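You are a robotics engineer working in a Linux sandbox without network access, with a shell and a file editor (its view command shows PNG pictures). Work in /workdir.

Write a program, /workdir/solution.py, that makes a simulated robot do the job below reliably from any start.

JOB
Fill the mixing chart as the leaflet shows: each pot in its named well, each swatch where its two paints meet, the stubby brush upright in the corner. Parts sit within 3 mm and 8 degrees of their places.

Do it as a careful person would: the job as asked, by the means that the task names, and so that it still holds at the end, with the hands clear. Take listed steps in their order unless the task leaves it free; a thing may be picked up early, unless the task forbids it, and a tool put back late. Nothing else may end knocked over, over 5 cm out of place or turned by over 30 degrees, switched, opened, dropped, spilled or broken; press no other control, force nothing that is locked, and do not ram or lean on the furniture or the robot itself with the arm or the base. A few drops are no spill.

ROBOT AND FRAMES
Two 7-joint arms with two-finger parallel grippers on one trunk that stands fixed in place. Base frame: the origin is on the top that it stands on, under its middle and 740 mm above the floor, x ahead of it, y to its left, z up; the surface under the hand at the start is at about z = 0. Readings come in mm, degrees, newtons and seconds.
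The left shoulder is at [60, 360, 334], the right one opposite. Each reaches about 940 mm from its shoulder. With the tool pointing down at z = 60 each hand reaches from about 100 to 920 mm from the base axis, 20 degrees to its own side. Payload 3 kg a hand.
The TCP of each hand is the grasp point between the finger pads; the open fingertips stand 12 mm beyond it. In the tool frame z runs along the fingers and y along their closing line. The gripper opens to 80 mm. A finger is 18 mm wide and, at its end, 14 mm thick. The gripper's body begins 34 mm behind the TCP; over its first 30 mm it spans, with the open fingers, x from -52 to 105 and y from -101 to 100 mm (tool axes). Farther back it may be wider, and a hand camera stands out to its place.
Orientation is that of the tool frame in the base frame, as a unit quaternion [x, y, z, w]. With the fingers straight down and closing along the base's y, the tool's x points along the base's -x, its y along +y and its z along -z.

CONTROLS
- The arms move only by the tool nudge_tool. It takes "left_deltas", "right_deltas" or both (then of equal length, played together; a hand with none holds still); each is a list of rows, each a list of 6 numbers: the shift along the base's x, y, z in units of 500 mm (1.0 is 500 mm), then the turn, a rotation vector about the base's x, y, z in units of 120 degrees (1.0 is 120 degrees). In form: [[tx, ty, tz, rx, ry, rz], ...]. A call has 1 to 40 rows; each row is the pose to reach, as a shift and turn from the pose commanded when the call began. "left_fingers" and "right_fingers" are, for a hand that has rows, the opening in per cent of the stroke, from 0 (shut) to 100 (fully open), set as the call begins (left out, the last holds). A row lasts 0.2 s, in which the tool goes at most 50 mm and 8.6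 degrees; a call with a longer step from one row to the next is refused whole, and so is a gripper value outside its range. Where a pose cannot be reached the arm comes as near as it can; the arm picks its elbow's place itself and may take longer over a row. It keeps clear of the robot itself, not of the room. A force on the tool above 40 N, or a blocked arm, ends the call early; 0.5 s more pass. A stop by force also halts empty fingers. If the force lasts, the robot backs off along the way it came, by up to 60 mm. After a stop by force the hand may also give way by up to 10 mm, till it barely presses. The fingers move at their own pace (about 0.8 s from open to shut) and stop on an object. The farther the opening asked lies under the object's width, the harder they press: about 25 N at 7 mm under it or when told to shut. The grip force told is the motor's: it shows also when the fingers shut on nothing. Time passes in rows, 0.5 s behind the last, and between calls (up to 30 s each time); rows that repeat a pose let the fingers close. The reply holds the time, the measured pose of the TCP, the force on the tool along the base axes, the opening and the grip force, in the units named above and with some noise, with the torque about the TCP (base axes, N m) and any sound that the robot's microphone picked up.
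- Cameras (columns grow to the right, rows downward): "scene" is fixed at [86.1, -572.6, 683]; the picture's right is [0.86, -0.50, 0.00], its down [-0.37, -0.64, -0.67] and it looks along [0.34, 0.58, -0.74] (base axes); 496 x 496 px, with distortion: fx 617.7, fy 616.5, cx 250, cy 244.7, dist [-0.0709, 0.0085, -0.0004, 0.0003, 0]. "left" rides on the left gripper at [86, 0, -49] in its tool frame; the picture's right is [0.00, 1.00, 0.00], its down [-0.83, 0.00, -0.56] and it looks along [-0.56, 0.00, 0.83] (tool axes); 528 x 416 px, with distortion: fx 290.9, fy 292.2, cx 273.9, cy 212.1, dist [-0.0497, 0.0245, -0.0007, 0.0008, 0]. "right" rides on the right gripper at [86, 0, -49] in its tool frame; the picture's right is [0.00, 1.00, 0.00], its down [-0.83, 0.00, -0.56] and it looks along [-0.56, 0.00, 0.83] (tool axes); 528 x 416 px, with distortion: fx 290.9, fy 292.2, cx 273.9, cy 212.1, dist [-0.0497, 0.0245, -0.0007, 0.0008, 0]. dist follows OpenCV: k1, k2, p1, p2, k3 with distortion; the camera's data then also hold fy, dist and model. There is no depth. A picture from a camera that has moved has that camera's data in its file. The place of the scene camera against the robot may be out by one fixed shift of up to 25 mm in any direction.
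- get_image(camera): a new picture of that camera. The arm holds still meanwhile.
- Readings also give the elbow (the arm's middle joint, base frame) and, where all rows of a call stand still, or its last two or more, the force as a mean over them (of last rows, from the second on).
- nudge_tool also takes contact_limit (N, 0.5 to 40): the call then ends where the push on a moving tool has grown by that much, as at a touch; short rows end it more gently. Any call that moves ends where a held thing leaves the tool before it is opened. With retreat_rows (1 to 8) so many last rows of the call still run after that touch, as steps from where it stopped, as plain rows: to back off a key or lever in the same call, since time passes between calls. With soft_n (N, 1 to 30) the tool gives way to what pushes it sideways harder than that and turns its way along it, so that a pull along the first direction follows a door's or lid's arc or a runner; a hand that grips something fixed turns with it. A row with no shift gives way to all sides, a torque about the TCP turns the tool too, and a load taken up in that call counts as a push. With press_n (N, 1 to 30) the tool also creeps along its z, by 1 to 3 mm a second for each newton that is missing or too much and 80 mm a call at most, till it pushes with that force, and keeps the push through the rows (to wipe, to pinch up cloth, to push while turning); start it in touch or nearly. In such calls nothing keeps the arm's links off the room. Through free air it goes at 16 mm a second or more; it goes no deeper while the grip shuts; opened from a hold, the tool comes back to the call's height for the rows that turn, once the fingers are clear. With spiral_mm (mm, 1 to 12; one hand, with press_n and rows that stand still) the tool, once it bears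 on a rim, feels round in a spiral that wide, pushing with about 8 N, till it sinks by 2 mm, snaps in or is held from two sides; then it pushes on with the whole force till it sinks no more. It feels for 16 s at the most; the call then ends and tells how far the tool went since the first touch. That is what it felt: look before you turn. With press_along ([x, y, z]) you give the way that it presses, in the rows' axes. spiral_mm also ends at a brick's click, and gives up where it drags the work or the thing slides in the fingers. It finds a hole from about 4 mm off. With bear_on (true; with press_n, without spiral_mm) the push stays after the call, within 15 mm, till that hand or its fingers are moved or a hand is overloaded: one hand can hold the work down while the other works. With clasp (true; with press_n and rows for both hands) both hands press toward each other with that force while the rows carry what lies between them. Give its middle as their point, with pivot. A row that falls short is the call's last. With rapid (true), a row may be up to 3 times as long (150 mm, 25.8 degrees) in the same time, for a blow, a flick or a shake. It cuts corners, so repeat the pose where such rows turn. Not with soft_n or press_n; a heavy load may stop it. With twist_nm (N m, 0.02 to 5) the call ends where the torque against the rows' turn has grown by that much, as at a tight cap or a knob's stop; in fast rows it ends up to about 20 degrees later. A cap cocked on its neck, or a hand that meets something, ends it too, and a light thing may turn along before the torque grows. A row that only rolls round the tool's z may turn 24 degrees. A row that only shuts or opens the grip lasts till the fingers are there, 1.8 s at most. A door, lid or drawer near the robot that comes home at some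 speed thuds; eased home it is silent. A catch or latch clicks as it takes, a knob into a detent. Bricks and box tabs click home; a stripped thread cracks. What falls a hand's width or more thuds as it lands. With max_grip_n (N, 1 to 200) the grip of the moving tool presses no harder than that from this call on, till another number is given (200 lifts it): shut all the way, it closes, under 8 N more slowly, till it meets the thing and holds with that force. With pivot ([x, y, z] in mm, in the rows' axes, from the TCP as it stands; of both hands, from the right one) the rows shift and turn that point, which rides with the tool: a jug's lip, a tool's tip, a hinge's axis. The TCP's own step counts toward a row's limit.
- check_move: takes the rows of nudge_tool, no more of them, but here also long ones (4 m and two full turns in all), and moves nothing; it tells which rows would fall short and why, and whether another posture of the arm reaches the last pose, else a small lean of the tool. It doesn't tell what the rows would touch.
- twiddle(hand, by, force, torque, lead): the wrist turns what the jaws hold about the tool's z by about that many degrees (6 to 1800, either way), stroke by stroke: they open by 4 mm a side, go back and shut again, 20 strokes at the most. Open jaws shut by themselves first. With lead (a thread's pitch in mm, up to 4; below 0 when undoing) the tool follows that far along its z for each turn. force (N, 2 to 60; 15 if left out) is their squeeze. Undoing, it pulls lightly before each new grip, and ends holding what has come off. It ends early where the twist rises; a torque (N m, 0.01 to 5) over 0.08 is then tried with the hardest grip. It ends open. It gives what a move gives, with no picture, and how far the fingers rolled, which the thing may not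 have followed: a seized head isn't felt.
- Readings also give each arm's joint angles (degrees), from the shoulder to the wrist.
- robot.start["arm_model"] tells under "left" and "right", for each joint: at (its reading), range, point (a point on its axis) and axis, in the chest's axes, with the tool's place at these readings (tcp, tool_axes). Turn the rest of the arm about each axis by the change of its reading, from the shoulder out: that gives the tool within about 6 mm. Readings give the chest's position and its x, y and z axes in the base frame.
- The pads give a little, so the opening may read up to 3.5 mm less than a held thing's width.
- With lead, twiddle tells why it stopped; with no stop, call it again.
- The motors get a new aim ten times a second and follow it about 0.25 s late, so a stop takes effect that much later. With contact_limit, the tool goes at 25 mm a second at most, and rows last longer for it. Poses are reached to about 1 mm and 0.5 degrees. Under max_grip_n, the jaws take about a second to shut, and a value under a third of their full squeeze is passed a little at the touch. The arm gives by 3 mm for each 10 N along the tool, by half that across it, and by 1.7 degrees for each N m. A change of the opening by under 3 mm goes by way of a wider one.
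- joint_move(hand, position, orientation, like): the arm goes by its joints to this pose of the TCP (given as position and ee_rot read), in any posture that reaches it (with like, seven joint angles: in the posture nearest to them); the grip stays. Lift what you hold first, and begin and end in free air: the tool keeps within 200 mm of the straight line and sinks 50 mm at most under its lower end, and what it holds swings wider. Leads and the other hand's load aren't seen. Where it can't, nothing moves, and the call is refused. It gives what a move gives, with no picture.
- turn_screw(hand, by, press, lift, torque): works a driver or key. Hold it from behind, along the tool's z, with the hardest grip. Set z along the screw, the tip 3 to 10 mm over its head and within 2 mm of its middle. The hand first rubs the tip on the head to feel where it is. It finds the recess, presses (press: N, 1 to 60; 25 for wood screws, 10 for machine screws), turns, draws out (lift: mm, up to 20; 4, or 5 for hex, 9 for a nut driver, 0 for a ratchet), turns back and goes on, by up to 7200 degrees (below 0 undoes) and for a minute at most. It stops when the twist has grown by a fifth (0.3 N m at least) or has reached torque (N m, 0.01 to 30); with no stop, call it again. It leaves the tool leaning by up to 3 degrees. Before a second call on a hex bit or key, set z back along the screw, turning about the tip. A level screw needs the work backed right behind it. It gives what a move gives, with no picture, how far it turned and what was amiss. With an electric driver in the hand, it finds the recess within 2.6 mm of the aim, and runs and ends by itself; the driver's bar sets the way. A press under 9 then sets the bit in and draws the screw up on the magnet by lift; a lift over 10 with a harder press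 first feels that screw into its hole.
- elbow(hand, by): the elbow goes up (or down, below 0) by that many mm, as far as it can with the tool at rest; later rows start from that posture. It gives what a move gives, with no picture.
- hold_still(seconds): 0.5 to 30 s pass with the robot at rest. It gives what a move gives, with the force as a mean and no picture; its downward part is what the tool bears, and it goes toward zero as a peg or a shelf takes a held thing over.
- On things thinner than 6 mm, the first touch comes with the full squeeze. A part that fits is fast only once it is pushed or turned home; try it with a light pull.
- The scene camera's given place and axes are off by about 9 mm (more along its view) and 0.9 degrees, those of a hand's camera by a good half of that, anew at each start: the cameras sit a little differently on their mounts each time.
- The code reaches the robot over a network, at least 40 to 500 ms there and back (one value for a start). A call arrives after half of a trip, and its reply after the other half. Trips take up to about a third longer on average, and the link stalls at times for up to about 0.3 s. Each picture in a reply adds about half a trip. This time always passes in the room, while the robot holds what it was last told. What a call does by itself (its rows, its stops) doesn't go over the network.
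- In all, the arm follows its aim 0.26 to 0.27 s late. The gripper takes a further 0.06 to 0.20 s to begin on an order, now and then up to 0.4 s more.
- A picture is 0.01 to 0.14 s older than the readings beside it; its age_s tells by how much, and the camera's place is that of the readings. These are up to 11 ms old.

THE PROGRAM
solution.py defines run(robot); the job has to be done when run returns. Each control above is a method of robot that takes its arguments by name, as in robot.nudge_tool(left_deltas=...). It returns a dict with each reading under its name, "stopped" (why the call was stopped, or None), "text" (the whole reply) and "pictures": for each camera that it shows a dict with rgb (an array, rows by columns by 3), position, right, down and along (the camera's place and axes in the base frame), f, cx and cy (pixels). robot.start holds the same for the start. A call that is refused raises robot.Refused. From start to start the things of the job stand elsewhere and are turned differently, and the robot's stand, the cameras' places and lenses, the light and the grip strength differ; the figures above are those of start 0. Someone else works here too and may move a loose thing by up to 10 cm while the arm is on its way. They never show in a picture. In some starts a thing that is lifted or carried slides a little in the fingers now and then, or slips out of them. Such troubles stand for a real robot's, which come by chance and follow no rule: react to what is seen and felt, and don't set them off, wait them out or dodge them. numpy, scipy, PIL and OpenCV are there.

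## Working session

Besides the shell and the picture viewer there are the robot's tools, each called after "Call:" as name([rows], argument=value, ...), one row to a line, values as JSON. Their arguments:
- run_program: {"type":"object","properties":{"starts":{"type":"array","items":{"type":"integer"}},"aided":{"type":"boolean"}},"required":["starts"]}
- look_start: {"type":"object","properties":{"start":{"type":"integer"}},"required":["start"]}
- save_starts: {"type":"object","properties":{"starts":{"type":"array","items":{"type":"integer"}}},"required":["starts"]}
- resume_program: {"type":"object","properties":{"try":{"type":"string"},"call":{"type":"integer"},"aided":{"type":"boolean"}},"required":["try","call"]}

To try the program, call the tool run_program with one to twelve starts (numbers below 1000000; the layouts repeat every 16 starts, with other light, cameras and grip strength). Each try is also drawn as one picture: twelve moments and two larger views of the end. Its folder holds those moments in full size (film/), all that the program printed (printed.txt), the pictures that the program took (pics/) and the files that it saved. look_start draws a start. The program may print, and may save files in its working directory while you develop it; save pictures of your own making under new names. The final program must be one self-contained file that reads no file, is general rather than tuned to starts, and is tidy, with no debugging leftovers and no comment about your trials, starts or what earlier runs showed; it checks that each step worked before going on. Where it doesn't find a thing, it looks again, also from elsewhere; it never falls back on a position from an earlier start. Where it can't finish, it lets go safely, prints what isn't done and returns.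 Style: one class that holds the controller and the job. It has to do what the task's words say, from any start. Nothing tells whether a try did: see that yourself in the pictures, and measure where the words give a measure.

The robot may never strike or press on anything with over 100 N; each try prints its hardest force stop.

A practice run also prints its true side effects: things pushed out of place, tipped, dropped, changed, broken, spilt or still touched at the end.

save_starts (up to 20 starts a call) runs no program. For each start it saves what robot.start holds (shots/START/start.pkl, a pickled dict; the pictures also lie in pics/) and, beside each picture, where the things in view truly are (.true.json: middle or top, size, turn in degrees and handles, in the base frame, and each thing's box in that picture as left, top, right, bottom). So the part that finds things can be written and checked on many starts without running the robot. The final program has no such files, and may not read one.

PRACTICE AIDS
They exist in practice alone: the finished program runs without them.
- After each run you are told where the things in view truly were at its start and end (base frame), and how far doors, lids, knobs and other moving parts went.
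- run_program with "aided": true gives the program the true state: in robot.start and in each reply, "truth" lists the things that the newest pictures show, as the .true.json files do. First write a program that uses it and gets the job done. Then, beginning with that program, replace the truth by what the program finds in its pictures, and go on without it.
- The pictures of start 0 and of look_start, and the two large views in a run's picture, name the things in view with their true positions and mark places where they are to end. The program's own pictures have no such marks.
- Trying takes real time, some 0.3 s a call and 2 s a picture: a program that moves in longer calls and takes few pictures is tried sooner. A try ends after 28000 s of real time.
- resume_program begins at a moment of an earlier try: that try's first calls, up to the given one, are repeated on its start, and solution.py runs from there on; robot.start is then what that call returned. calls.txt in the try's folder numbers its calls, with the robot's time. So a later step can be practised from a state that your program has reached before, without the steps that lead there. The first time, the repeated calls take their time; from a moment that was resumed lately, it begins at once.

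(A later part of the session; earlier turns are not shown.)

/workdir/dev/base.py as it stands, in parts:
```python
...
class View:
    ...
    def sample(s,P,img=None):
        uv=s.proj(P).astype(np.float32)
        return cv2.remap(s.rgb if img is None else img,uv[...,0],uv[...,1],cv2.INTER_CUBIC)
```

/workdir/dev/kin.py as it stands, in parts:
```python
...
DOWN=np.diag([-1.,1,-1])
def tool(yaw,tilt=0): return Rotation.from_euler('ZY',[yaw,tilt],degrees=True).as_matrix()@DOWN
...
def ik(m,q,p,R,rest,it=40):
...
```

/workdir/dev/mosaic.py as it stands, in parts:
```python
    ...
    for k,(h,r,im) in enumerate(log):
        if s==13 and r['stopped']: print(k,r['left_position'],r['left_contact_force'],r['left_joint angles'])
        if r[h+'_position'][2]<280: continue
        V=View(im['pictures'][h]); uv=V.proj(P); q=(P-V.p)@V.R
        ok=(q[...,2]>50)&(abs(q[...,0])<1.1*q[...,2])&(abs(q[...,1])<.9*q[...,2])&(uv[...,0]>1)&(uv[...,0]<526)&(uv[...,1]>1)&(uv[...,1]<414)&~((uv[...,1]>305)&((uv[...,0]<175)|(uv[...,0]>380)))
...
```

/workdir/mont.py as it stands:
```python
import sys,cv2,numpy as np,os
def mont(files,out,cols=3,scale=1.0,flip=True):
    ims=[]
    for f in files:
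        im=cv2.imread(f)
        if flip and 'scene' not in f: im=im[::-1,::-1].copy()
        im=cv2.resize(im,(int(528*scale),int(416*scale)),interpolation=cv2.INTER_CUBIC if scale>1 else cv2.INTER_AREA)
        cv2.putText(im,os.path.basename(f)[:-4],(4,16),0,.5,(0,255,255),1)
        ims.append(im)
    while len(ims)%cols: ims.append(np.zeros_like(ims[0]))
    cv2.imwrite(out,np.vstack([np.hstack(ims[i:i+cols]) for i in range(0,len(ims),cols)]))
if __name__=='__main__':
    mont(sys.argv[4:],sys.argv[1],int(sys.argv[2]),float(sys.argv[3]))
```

View /workdir/pics/r.png

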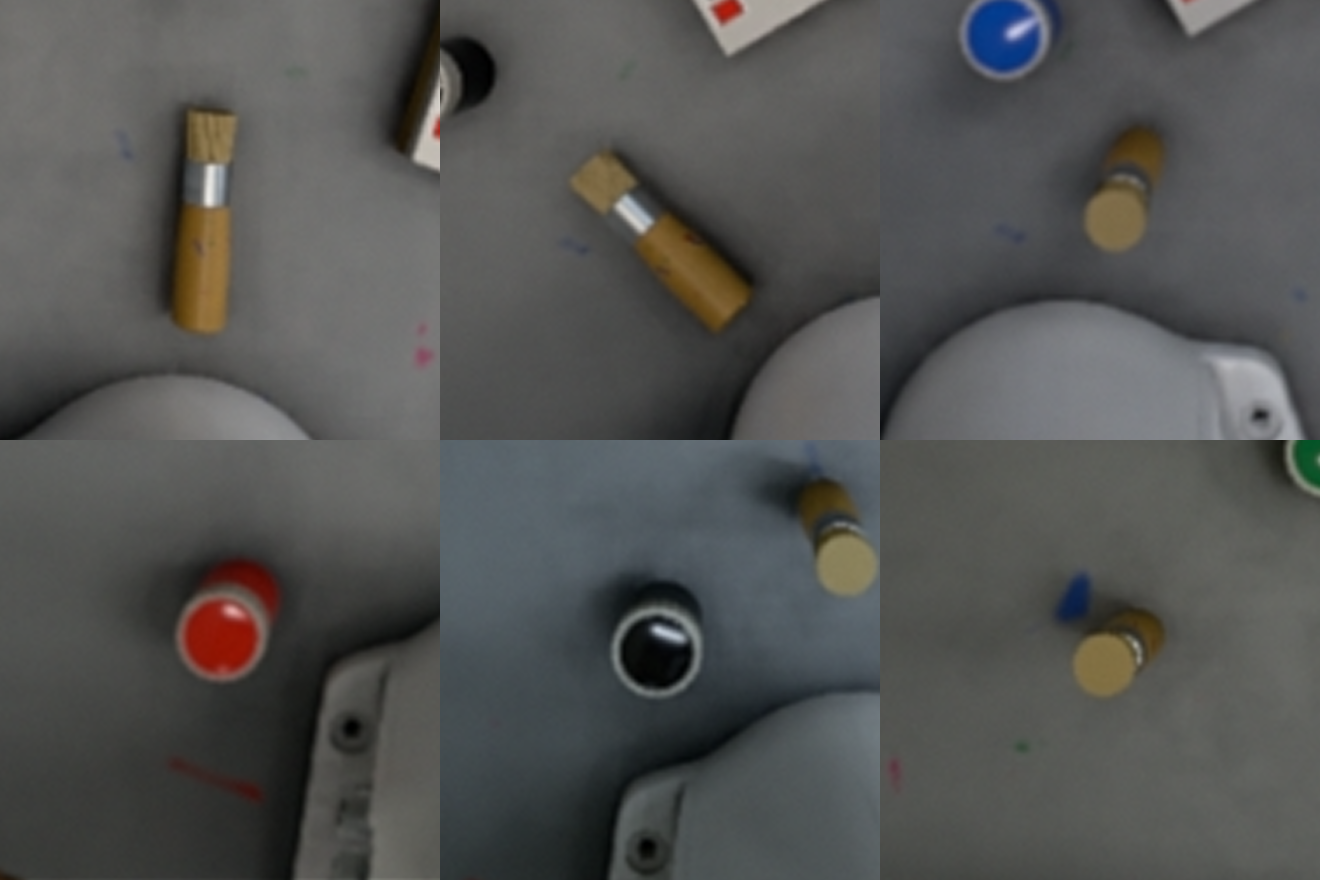

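```bash
cd /workdir; cat > solution.py <<'EOF'
import sys,pickle; sys.path.insert(0,'/workdir/dev')
from kin import *
def run(robot):
    M=robot.start['arm_model']; st=dict(robot.start); log=[('start',dict(robot.start))]
    def jm(h,p,R,pic=None):
        q,e=ik(M[h],st[h+'_joint angles'],np.array(p,float),R,np.array([0,-20,0,130,0,60,0]),80)
        try: st.update(robot.joint_move(hand=h,position=p,orientation=list(Rotation.from_matrix(R).as_quat()),like=list(q[0])))
        except robot.Refused as x: print('refused',h,p,x); return
        if st['stopped']: print(st['stopped'])
        if pic:
            st.update(robot.hold_still(seconds=.5))
            im=dict(robot.get_image(camera=pic)); log.append((pic,dict(st),im))
    def up(h): 
        d=(400-st[h+'_position'][2])/500
        return [[0,0,d*i/4,0,0,0] for i in (1,2,3,4)]
    st.update(robot.nudge_tool(left_deltas=up('left'),right_deltas=up('right')))
    jm('right',[380,-300,400],tool(0,0))
    jm('left',[400,200,330],tool(0,0))
    jm('right',[400,-80,420],tool(90,-50),'right')
    jm('left',[400,200,330],tool(90,0),'right')
    jm('left',[400,200,330],tool(-90,0),'right')
    jm('left',[400,200,330],tool(-40,0),'right')
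    jm('right',[380,-380,420],tool(0,0))
    jm('left',[380,450,420],tool(0,0))
    out=[]
    for c in ((76,496),(128,462),(175,434),(190,385),(150,290)):
        rad=np.degrees(np.arctan2(c[1]-360,c[0]-60))
        for dy in (-90,-45,0,45,90,180):
            s=''
            for tilt in (0,20,35,50):
                R=tool(rad+dy,tilt); w=Rotation.from_matrix(R@DOWN.T).as_rotvec(degrees=True)/120
                r=robot.check_move(left_deltas=[list((np.array([*c,28])-[380,450,420])/500)+list(w)])
                out.append((c,dy,tilt,r['text']))
                t=r['text']; s+=' n' if 'no clear posture' in t or 'no posture' in t else ' P' if 'short' in t and 'would fall' in t else ' Y'
            print(c,dy,s)
    pickle.dump((log,out),open('log.pkl','wb'))
EOF
```

```text
(no output)
```

Call:
run_program(starts=[9])

```text
start 9: the program ran to its end; ended at 43 s after 137 calls; force stops 0; side effects: none; picture: runs/010_start9/film.png
truly, at the start (base frame, mm): yellow sample pot middle [111.0, 239.0, 17.0], turned 110.0 degrees; magenta sample pot middle [184.0, 324.0, 17.0], turned -120.0 degrees; green sample pot middle [516.0, 225.0, 17.0], turned -17.0 degrees; black sample pot middle [317.0, 561.0, 17.0], turned -66.0 degrees; white sample pot middle [439.0, 414.0, 17.0], turned -174.0 degrees; blue sample pot middle [289.0, 425.0, 17.0], turned 116.0 degrees; cream swatch middle [204.0, -196.0, 10.0], turned 123.0 degrees; pale pink swatch middle [363.0, -48.0, 10.0], turned -132.0 degrees; mint swatch middle [503.0, -76.0, 10.0], turned -63.0 degrees; grey swatch middle [235.0, -301.0, 10.0], turned 78.0 degrees; leaf green swatch middle [300.0, -241.0, 10.0], turned -29.0 degrees; violet swatch middle [448.0, -331.0, 10.0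], turned -176.0 degrees; teal swatch middle [393.0, -233.0, 10.0], turned -81.0 degrees; navy swatch middle [527.0, -186.0, 10.0], turned -109.0 degrees; orange swatch middle [462.0, -216.0, 10.0], turned -160.0 degrees; crimson swatch middle [310.0, -114.0, 10.0], turned 105.0 degrees
truly, at the end (base frame, mm): yellow sample pot middle [111.0, 239.0, 17.0], turned 110.0 degrees; magenta sample pot middle [184.0, 324.0, 17.0], turned -120.0 degrees; green sample pot middle [516.0, 225.0, 17.0], turned -17.0 degrees; black sample pot middle [317.0, 561.0, 17.0], turned -66.0 degrees; white sample pot middle [439.0, 414.0, 17.0], turned -174.0 degrees; blue sample pot middle [289.0, 425.0, 17.0], turned 116.0 degrees; cream swatch middle [204.0, -196.0, 10.0], turned 123.0 degrees; pale pink swatch middle [363.0, -48.0, 10.0], turned -132.0 degrees; mint swatch middle [503.0, -76.0, 10.0], turned -63.0 degrees; grey swatch middle [235.0, -301.0, 10.0], turned 78.0 degrees; leaf green swatch middle [300.0, -241.0, 10.0], turned -29.0 degrees; violet swatch middle [448.0, -331.0, 10.0], turned -176.0 degrees; teal swatch middle [393.0, -233.0, 10.0], turned -81.0 degrees; navy swatch middle [527.0, -186.0, 10.0], turned -109.0 degrees; orange swatch middle [462.0, -216.0, 10.0], turned -160.0 degrees; crimson swatch middle [310.0, -114.0, 10.0], turned 105.0 degrees
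(76, 496) -90  n n n n
(76, 496) -45  n n P Y
(76, 496) 0  n n n Y
(76, 496) 45  n n n n
(76, 496) 90  n n n n
(76, 496) 180  n n n n
(128, 462) -90  n n n n
(128, 462) -45  n n n n
(128, 462) 0  n n n Y
(128, 462) 45  n n n n
(128, 462) 90  n n n n
(128, 462) 180  n n n n
(175, 434) -90  n n n n
(175, 434) -45  n n n n
(175, 434) 0  n n n Y
(175, 434) 45  n n n Y
(175, 434) 90  n n n n
(175, 434) 180  n n n n
(190, 385) -90  n n n n
(190, 385) -45  n n n n
(190, 385) 0  n n n Y
(190, 385) 45  n n n n
(190, 385) 90  n n n n
(190, 385) 180  n n n n
(150, 290) -90  n n n n
(150, 290) -45  n n n n
(150, 290) 0  n n n n
(150, 290) 45  n n n n
(150, 290) 90  n n n n
(150, 290) 180  n n n n
```

```bash
cd /workdir; python3 mont.py pics/m.png 2 1.5 $(ls runs/010_start9/pics/*.png | grep -v /000 ); python3 -c "
import pickle
log,out=pickle.load(open('runs/010_start9/log.pkl','rb'))
for o in out[8:12]+out[32:36]+out[80:84]: print(o)"
```

```text
((76, 496), 0, 0, "left hand would fall short: row 1 (row 1: the arm would meet the robot's body; short by 293.0 mm and 49.0 degrees; no clear posture reaches the last pose from here)")
((76, 496), 0, 20, "left hand would fall short: row 1 (row 1: the arm would meet the robot's body; short by 259.0 mm and 45.0 degrees; no clear posture reaches the last pose from here; it does with the tool turned by [-23.0, -17.0, 7.0] degrees about the base axes)")
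((76, 496), 0, 35, "left hand would fall short: row 1 (row 1: the arm would meet the robot's body; short by 41.0 mm and 7.0 degrees; no clear posture reaches the last pose from here; it does with the tool turned by [-12.0, -7.0, 6.0] degrees about the base axes)")
((76, 496), 0, 50, 'every row is in reach')
((128, 462), 0, 0, "left hand would fall short: row 1 (row 1: the arm would meet the robot's body; short by 263.0 mm and 32.0 degrees; no clear posture reaches the last pose from here)")
((128, 462), 0, 20, 'left hand would fall short: row 1 (row 1: joint 2, 4 at its end (1 is at the shoulder); short by 193.0 mm and 25.0 degrees; no clear posture reaches the last pose from here; it does with the tool turned by [-25.0, 17.0, 0.0] degrees about the base axes)')
((128, 462), 0, 35, "left hand would fall short: row 1 (row 1: the arm would meet the robot's body; short by 39.0 mm and 6.0 degrees; no clear posture reaches the last pose from here; it does with the tool turned by [-12.0, 8.0, 0.0] degrees about the base axes)")
((128, 462), 0, 50, 'every row is in reach')
((190, 385), 0, 0, "left hand would fall short: row 1 (row 1: the arm would meet the robot's body; short by 231.0 mm and 6.0 degrees; no clear posture reaches the last pose from here)")
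((190, 385), 0, 20, "left hand would fall short: row 1 (row 1: the arm would meet the robot's body; short by 176.0 mm and 9.0 degrees; no clear posture reaches the last pose from here; it does with the tool turned by [-6.0, 29.0, 0.0] degrees about the base axes)")
((190, 385), 0, 35, "left hand would fall short: row 1 (row 1: the arm would meet the robot's body; short by 37.0 mm and 3.0 degrees; no clear posture reaches the last pose from here; it does with the tool turned by [-11.0, 9.0, 6.0] degrees about the base axes)")
((190, 385), 0, 50, 'every row is in reach')
```

View /workdir/pics/m.png

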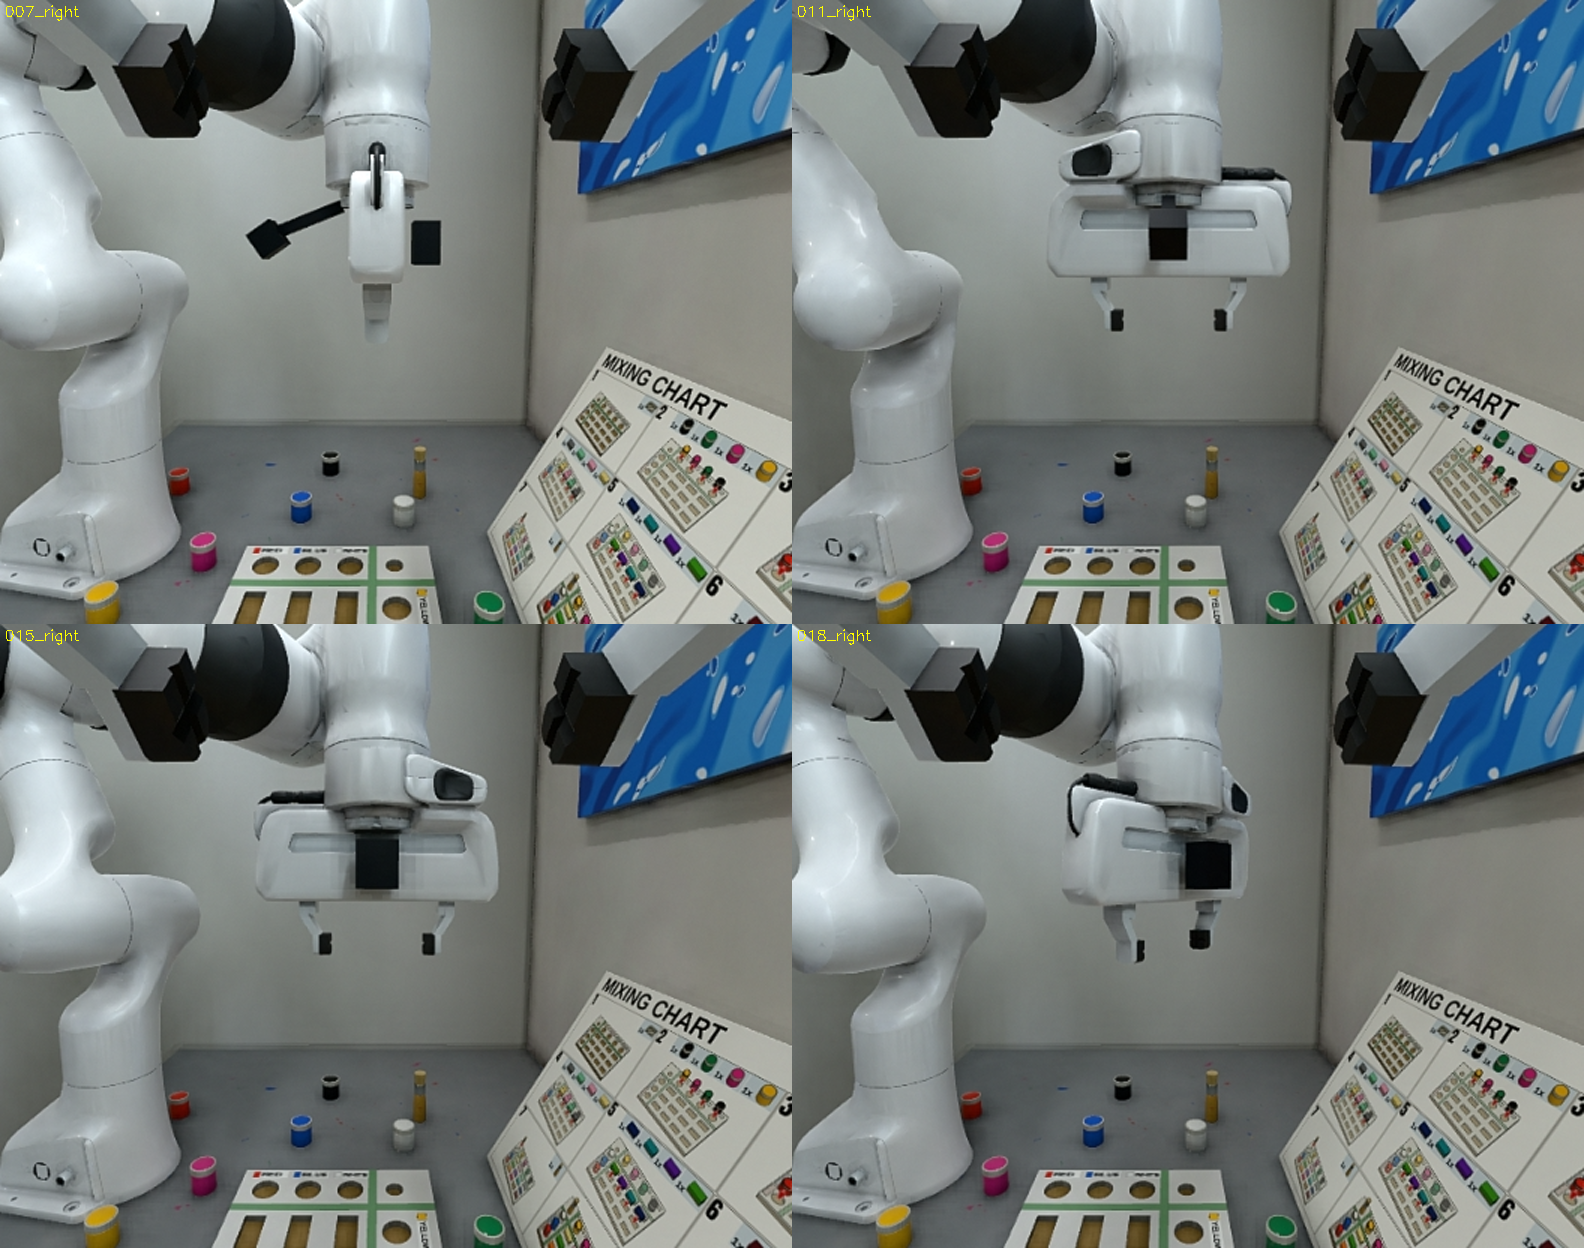

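```bash
cd /workdir; cat > dev/z.py <<'EOF'
import sys; sys.path.insert(0,'/workdir/dev')
from base import *
log,_=pickle.load(open('/workdir/runs/010_start9/log.pkl','rb'))
out=[]
for k,ax,off in ((1,0,0),(2,1,20),(3,1,-50)):
    h,st,im=log[k]; V=View(im['pictures']['right']); R=Rot.from_quat(st['left_ee_rot']).as_matrix(); p=np.array(st['left_position'])
    a,z=np.meshgrid(np.arange(-130,130,.4),np.arange(-260,30,.4))
    Q=np.stack([a,0*a+off,z] if ax==0 else [0*a+off,a,z],-1)
    I=V.sample(Q@R.T+p)
    for v in range(-120,130,20):
        x=int((v+130)/.4); I[::4,x]=(255,0,0) if v==0 else (0,160,255); cv2.putText(I,str(v),(x-12,720),0,.4,(255,255,0))
    for v in range(-240,30,20):
        y=int((v+260)/.4); I[y,::4]=(255,0,0) if v==0 else (0,160,255); cv2.putText(I,str(v),(2,y),0,.4,(255,255,0))
    out.append(I)
cv2.imwrite('/workdir/pics/r.png',np.hstack(out)[:,:,::-1])
EOF
python3 dev/z.py
```

```text
(no output)
```

View /workdir/pics/r.png

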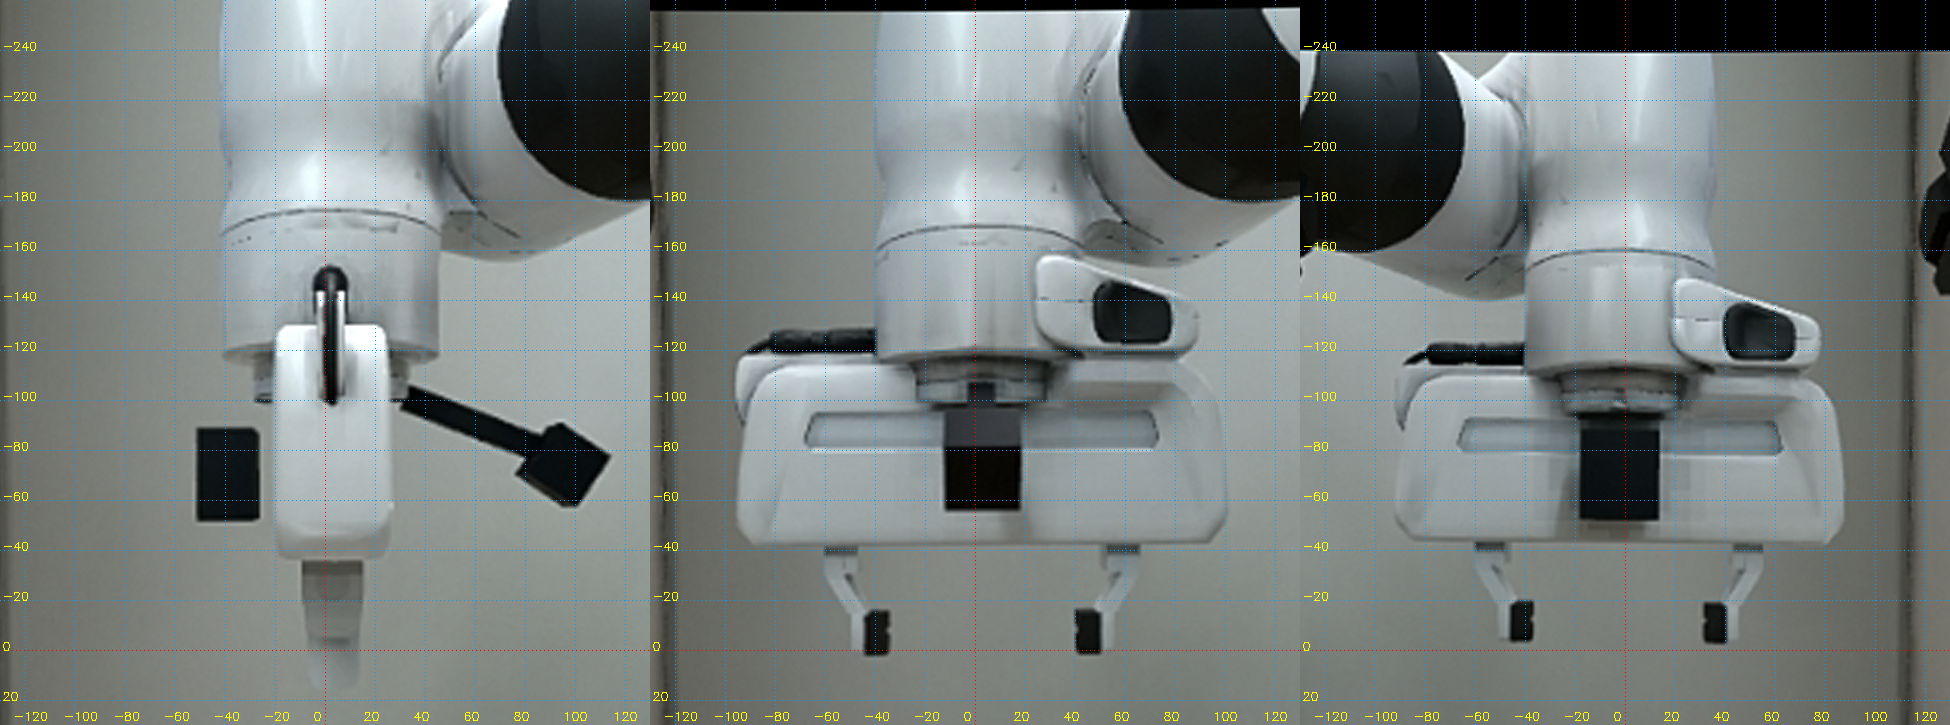

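```bash
cd /workdir; ls; ls dev runs; cat dev/base.py; cat dev/kin.py; cat dev/data.py; cat mont.py
```

```text
dev
mont.py
pics
runs
shots
solution.py
start0
dev:
__pycache__
ba.py
base.py
data.py
kin.py
mosaic.py
z.py

runs:
002_start1
003_start0
004_start0
005_start0
006_start0
007_start0
008_start1
008_start10
008_start11
008_start12
008_start2
008_start3
008_start4
008_start5
008_start6
008_start7
008_start8
008_start9
009_start13
009_start14
009_start15
010_start9
import numpy as np, cv2, pickle
from scipy.spatial.transform import Rotation as Rot
class View:
    def __init__(s,pic,fix=np.zeros(6)):
        s.pic=pic; s.rgb=pic['rgb']
        A=np.array([pic['right'],pic['down'],pic['along']]).T
        s.R0=Rot.from_matrix(A).as_matrix(); s.p0=np.array(pic['position'],float)
        s.f=np.array([pic['f'],pic['fy']]); s.c=np.array([pic['cx'],pic['cy']]); s.d=np.array(pic['dist'])
        s.set(fix)
    def set(s,fix):
        s.R=s.R0@Rot.from_rotvec(fix[3:],degrees=True).as_matrix(); s.p=s.p0+s.R0@fix[:3]
    def proj(s,P):
        q=(np.asarray(P,float)-s.p)@s.R
        x=q[...,0]/q[...,2]; y=q[...,1]/q[...,2]; r=x*x+y*y
        k=1+s.d[0]*r+s.d[1]*r*r
        return np.stack([x*k+2*s.d[2]*x*y+s.d[3]*(r+2*x*x), y*k+s.d[2]*(r+2*y*y)+2*s.d[3]*x*y],-1)*s.f+s.c
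    def ray(s,uv):
        K=np.array([[s.f[0],0,s.c[0]],[0,s.f[1],s.c[1]],[0,0,1]])
        n=cv2.undistortPoints(np.asarray(uv,float).reshape(-1,1,2),K,s.d).reshape(-1,2)
        return np.c_[n,np.ones(len(n))]@s.R.T
    def hit(s,uv,z):
        r=s.ray(uv); return s.p+r*((z-s.p[2])/r[:,2])[:,None]
    def sample(s,P,img=None):
        uv=s.proj(P).astype(np.float32)
        return cv2.remap(s.rgb if img is None else img,uv[...,0],uv[...,1],cv2.INTER_CUBIC)
import numpy as np
from scipy.spatial.transform import Rotation
DOWN=np.diag([-1.,1,-1])
def tool(yaw,tilt=0): return Rotation.from_euler('ZY',[yaw,tilt],degrees=True).as_matrix()@DOWN
def forward(m,q):
    q=np.radians(np.atleast_2d(q)-m['at']); n=len(q)
    R=np.tile(np.eye(3),(n,1,1)); t=np.tile([0,0,334.],(n,1)); A=[];P=[]
    for i in range(7):
        a=np.array(m['axis'][i]);a=a/np.linalg.norm(a);p=np.array(m['point'][i])
        A.append(R@a);P.append(R@p+t)
        K=np.cross(np.eye(3),a)
        R=R@(np.eye(3)+np.sin(q[:,i])[:,None,None]*K+(1-np.cos(q[:,i]))[:,None,None]*(K@K))
        t=P[-1]-R@p
    return R@np.array(m['tcp'])+t,R@np.array(m['tool_axes']).T,np.stack(A,1),np.stack(P,1)
def ik(m,q,p,R,rest,it=40):
    lo,hi=np.array(m['range']).T
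    q=np.atleast_2d(q).astype(float)
    for k in range(it):
        x,Rx,A,P=forward(m,q)
        e=np.c_[(p-x)/300,Rotation.from_matrix(R@Rx.transpose(0,2,1)).as_rotvec()]
        J=np.concatenate([np.cross(A,x[:,None]-P)/300,A],2).transpose(0,2,1)
        Ji=J.transpose(0,2,1)@np.linalg.inv(J@J.transpose(0,2,1)+1e-3*np.eye(6))
        z=np.radians(rest-q)*(0.2 if k<it-8 else 0)
        d=np.degrees((Ji@(e-(J@z[...,None])[...,0])[...,None])[...,0]+z)
        q=np.clip(q+d/np.maximum(1,abs(d).max(1,keepdims=True)/25),lo+3,hi-3)
    return q,np.linalg.norm(e,axis=1)*300
import pickle,glob,numpy as np
def survey(s):
    d=[x for x in sorted(glob.glob(f'/workdir/runs/*_start{s}')) if 7<=int(x.split('/')[-1][:3])<=22][0]
    log=pickle.load(open(d+'/log.pkl','rb')); T={}
    for t in log[0][1]['truth']: T[t['name']]=t
    for h,st,im in log[1:]:
        for t in im['truth']: T[t['name']]=t
    return log[0][1],log[1:],T
import sys,cv2,numpy as np,os
def mont(files,out,cols=3,scale=1.0,flip=True):
    ims=[]
    for f in files:
        im=cv2.imread(f)
        if flip and 'scene' not in f: im=im[::-1,::-1].copy()
        im=cv2.resize(im,(int(528*scale),int(416*scale)),interpolation=cv2.INTER_CUBIC if scale>1 else cv2.INTER_AREA)
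        cv2.putText(im,os.path.basename(f)[:-4],(4,16),0,.5,(0,255,255),1)
        ims.append(im)
    while len(ims)%cols: ims.append(np.zeros_like(ims[0]))
    cv2.imwrite(out,np.vstack([np.hstack(ims[i:i+cols]) for i in range(0,len(ims),cols)]))
if __name__=='__main__':
    mont(sys.argv[4:],sys.argv[1],int(sys.argv[2]),float(sys.argv[3]))
```

```bash
cd /workdir; cat dev/ba.py; cat dev/mosaic.py; cat solution.py; ls shots/0 shots/0/pics; cat shots/0/pics/*scene*true.json | head -80
```

```text
import sys; sys.path.insert(0,'/workdir/dev')
from base import *
from scipy.optimize import least_squares
from scipy.ndimage import map_coordinates, gaussian_filter
log=pickle.load(open('/workdir/runs/004_start0/log.pkl','rb'))
names='bx by yaw z W H pu pv su sv dw u0 v0 uw vw db ub vb'.split()
g0=np.array([351,170,-90,22,322,230,62,50,45,23,31,-62,20,-125,72,20,-125,72.])
def model(g):
    bx,by,yaw,z,W,H,pu,pv,su,sv,dw,u0,v0,uw,vw,db,ub,vb=g
    P=[];N=[];K=[]
    def rect(c,a,b,k,n,sg=1):
        for t in np.linspace(-.4,.4,n):
            for s in(-1,1):
                P.append((c[0]+t*a,c[1]+s*b/2));N.append((0,s*sg));K.append(k)
                P.append((c[0]+s*a/2,c[1]+t*b));N.append((s*sg,0));K.append(k)
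    def circ(c,d,k):
        for t in np.linspace(0,2*np.pi,24,endpoint=False):
            P.append((c[0]+d/2*np.cos(t),c[1]+d/2*np.sin(t)));N.append((np.cos(t),np.sin(t)));K.append(k)
    for i in range(4):
        for j in range(3): rect((u0+pu*i,v0-pv*j),su,sv,0,6)
        circ((u0+pu*i,vw),dw,1)
    for j in range(3): circ((uw,v0-pv*j),dw,1)
    circ((ub,vb),db,2)
    rect((0,0),W,H,3,25,-1)
    P=np.array(P);N=np.array(N);c,s=np.cos(np.radians(yaw)),np.sin(np.radians(yaw));R=np.array([[c,-s],[s,c]])
    return np.c_[P@R.T+[bx,by],np.full(len(P),z)],np.c_[N@R.T,np.zeros(len(P))],np.array(K)
views=[(h,View(im['pictures'][h])) for h,r,im in log]
use=[1,2,3,4,8,9,10,11,0,15]
def measure(V,P,N,rng,gam):
    G=gaussian_filter(((V.rgb[...,2]/255.)**gam),0.5)
    uv=V.proj(P); T=np.cross(N,[0,0,1]); t=V.proj(P+.1*T)-uv; n=np.c_[-t[:,1],t[:,0]]; n/=np.linalg.norm(n,axis=1)[:,None]
    n*=np.sign(((V.proj(P+.1*N)-uv)*n).sum(1))[:,None]
    s=np.arange(-rng,rng+.01,.25)
    Q=uv[:,None]+s[None,:,None]*n[:,None]
    I=map_coordinates(G,[Q[...,1],Q[...,0]],order=3)
    D=I[:,4:]-I[:,:-4]; k=D.argmax(1); ok=(k>0)&(k<D.shape[1]-1); k=np.clip(k,1,D.shape[1]-2); i=np.arange(len(k))
    a,b,c=D[i,k-1],D[i,k],D[i,k+1]; off=s[k+2]+.25*.5*(a-c)/(a-2*b+c-1e-12)
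    ok&=(b>0.08*I.max(1))&(uv[:,0]>5)&(uv[:,0]<523)&(uv[:,1]>5)&(uv[:,1]<411)&~((uv[:,1]>305)&((uv[:,0]<175)|(uv[:,0]>380)))&(((P-V.p)@V.R[:,2])>20)
    return uv+off[:,None]*n,n,ok
for gam in (1,2.2):
  for intr in (0,1):
    x=np.r_[g0,np.zeros(12),np.zeros(5)]
    def setv(x):
        for h,V in views:
            V.set(x[18:24] if h=='right' else x[24:30])
            if h=='right':
                V.f=np.array([290.9,292.2])+x[30:32]*intr; V.c=np.array([273.9,212.1])+x[32:34]*intr; V.d[0]=-0.0497+x[34]*intr*.01
    for rng in (5,4,2,1.5,1.5):
        setv(x);P,N,K=model(x[:18]); M=[measure(views[i][1],P,N,rng,gam) for i in use]
        def res(x,sep=False):
            setv(x);P,N,K=model(x[:18]);r=[]
            for i,(m,n,ok) in zip(use,M): r.append(((views[i][1].proj(P[ok])-m[ok])*n[ok]).sum(1))
            return r if sep else np.concatenate(r+[x[18:]*1e-2])
        x=least_squares(res,x,loss='cauchy',f_scale=.3).x
    print('gam',gam,'intr',intr,dict(zip(names,np.round(x[:18],2).tolist())));print(np.round(x[18:],2)); print([(len(r),round(float(np.median(abs(r))),3)) for r in res(x,True)])
import sys; sys.path.insert(0,'/workdir/dev')
from base import *; from data import *
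out=[]
for s in range(16):
    st,log,T=survey(s)
    x,y=np.meshgrid(np.arange(950,-100,-3.5),np.arange(1000,-700,-3.5),indexing='ij'); P=np.stack([x,y,0*x],-1)
    best=np.full(x.shape,1e9); I=np.zeros(x.shape+(3,),np.uint8)
    for k,(h,r,im) in enumerate(log):
        if s==13 and r['stopped']: print(k,r['left_position'],r['left_contact_force'],r['left_joint angles'])
        if r[h+'_position'][2]<280: continue
        V=View(im['pictures'][h]); uv=V.proj(P); q=(P-V.p)@V.R
        ok=(q[...,2]>50)&(abs(q[...,0])<1.1*q[...,2])&(abs(q[...,1])<.9*q[...,2])&(uv[...,0]>1)&(uv[...,0]<526)&(uv[...,1]>1)&(uv[...,1]<414)&~((uv[...,1]>305)&((uv[...,0]<175)|(uv[...,0]>380)))
        d=np.where(ok,np.linalg.norm(P[...,:2]-V.p[:2],axis=-1),1e9); m=d<best; best[m]=d[m]; I[m]=V.sample(P)[m]
    for yy in range(-600,1000,100): cv2.line(I,(int((1000-yy)/3.5),0),(int((1000-yy)/3.5),14 if yy%500==0 else 6),(255,255,0))
    for xx in range(0,1000,100): cv2.line(I,(0,int((950-xx)/3.5)),(14 if xx%500==0 else 6,int((950-xx)/3.5)),(255,255,0))
    cv2.putText(I,str(s),(440,290),0,.7,(255,255,0),2); out.append(I)
cv2.imwrite('/workdir/pics/r.png',np.vstack([np.hstack(out[i*4:i*4+4]) for i in range(4)])[:,:,::-1])
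import sys,pickle; sys.path.insert(0,'/workdir/dev')
from kin import *
def run(robot):
    M=robot.start['arm_model']; st=dict(robot.start); log=[('start',dict(robot.start))]
    def jm(h,p,R,pic=None):
        q,e=ik(M[h],st[h+'_joint angles'],np.array(p,float),R,np.array([0,-20,0,130,0,60,0]),80)
        try: st.update(robot.joint_move(hand=h,position=p,orientation=list(Rotation.from_matrix(R).as_quat()),like=list(q[0])))
        except robot.Refused as x: print('refused',h,p,x); return
        if st['stopped']: print(st['stopped'])
        if pic:
            st.update(robot.hold_still(seconds=.5))
            im=dict(robot.get_image(camera=pic)); log.append((pic,dict(st),im))
    def up(h): 
        d=(400-st[h+'_position'][2])/500
        return [[0,0,d*i/4,0,0,0] for i in (1,2,3,4)]
    st.update(robot.nudge_tool(left_deltas=up('left'),right_deltas=up('right')))
    jm('right',[380,-300,400],tool(0,0))
    jm('left',[400,200,330],tool(0,0))
    jm('right',[400,-80,420],tool(90,-50),'right')
    jm('left',[400,200,330],tool(90,0),'right')
    jm('left',[400,200,330],tool(-90,0),'right')
    jm('left',[400,200,330],tool(-40,0),'right')
    jm('right',[380,-380,420],tool(0,0))
    jm('left',[380,450,420],tool(0,0))
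    out=[]
    for c in ((76,496),(128,462),(175,434),(190,385),(150,290)):
        rad=np.degrees(np.arctan2(c[1]-360,c[0]-60))
        for dy in (-90,-45,0,45,90,180):
            s=''
            for tilt in (0,20,35,50):
                R=tool(rad+dy,tilt); w=Rotation.from_matrix(R@DOWN.T).as_rotvec(degrees=True)/120
                r=robot.check_move(left_deltas=[list((np.array([*c,28])-[380,450,420])/500)+list(w)])
                out.append((c,dy,tilt,r['text']))
                t=r['text']; s+=' n' if 'no clear posture' in t or 'no posture' in t else ' P' if 'short' in t and 'would fall' in t else ' Y'
            print(c,dy,s)
    pickle.dump((log,out),open('log.pkl','wb'))
shots/0:
pics
start.pkl

shots/0/pics:
000_left.json
000_left.png
000_left.true.json
000_right.json
000_right.png
000_right.true.json
000_scene.json
000_scene.png
000_scene.true.json
{"time_s": 0.0, "things": [{"name": "yellow sample pot", "centre": [359.0, 428.0, 17.0], "size": [30.0, 30.0, 35.0], "yaw": -100.0, "tilt": 0, "foot_top_z": [0.0, 35.0], "box": [97, 77, 116, 101]}, {"name": "green sample pot", "centre": [208.0, 467.0, 17.0], "size": [30.0, 30.0, 35.0], "yaw": -47.0, "tilt": 0, "foot_top_z": [0.0, 35.0], "box": [13, 91, 35, 115]}, {"name": "black sample pot", "centre": [428.0, 469.0, 17.0], "size": [30.0, 30.0, 35.0], "yaw": -155.0, "tilt": 0, "foot_top_z": [0.0, 35.0], "box": [123, 57, 141, 79]}, {"name": "white sample pot", "centre": [311.0, 374.0, 17.0], "size": [30.0, 30.0, 35.0], "yaw": -149.0, "tilt": 0, "foot_top_z": [0.0, 35.0], "box": [82, 98, 103, 123]}, {"name": "blue sample pot", "centre": [435.0, 374.0, 17.0], "size": [30.0, 30.0, 35.0], "yaw": 80.0, "tilt": 0, "foot_top_z": [0.0, 35.0], "box": [145, 78, 164, 102]}, {"name": "red sample pot", "centre": [368.0, 489.0,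 17.0], "size": [30.0, 30.0, 35.0], "yaw": -121.0, "tilt": 0, "foot_top_z": [0.0, 35.0], "box": [91, 60, 109, 83]}, {"name": "cream swatch", "centre": [185.0, -203.0, 10.0], "size": [44.0, 22.0, 20.0], "yaw": -21.0, "tilt": 0, "foot_top_z": [0.0, 20.0], "box": [143, 374, 181, 402]}, {"name": "pale pink swatch", "centre": [380.0, -300.0, 10.0], "size": [44.0, 22.0, 20.0], "yaw": 59.0, "tilt": 0, "foot_top_z": [0.0, 20.0], "box": [329, 359, 351, 398]}, {"name": "mint swatch", "centre": [452.0, -195.0, 10.0], "size": [44.0, 22.0, 20.0], "yaw": -137.0, "tilt": 0, "foot_top_z": [0.0, 21.0], "box": [326, 278, 349, 315]}, {"name": "grey swatch", "centre": [386.0, -108.0, 10.0], "size": [44.0, 22.0, 20.0], "yaw": -108.0, "tilt": 0, "foot_top_z": [0.0, 20.0], "box": [253, 256, 275, 290]}, {"name": "leaf green swatch", "centre": [652.0, -74.0, 10.0], "size": [44.0, 22.0, 20.0], "yaw": 120.0, "tilt": 0, "foot_top_z": [0.0, 20.0], "box": [380, 180, 412, 206]}, {"name": "violet swatch", "centre": [273.0, -138.0, 10.0], "size": [44.0, 22.0, 20.0], "yaw": 173.0, "tilt": 0, "foot_top_z": [0.0, 20.0], "box": [183, 306, 221, 337]}, {"name": "teal swatch", "centre": [183.0, -58.0, 10.0], "size": [44.0, 22.0, 20.0], "yaw": -142.0, "tilt": 0, "foot_top_z": [0.0, 20.0], "box": [99, 289, 132, 325]}, {"name": "navy swatch", "centre": [485.0, -132.0, 10.0], "size": [44.0, 22.0, 20.0], "yaw": 10.0, "tilt": 0, "foot_top_z": [0.0, 20.0], "box": [314, 241, 348, 272]}, {"name": "orange swatch", "centre": [521.0, -224.0, 10.0], "size": [44.0, 22.0, 20.0], "yaw": -164.0, "tilt": 0, "foot_top_z": [0.0, 20.0], "box": [374, 273, 408, 307]}, {"name": "crimson swatch", "centre": [228.0, -289.0, 10.0], "size": [44.0, 22.0, 20.0], "yaw": 40.0, "tilt": 0, "foot_top_z": [0.0, 20.0], "box": [210, 407, 243, 453]}]}
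```

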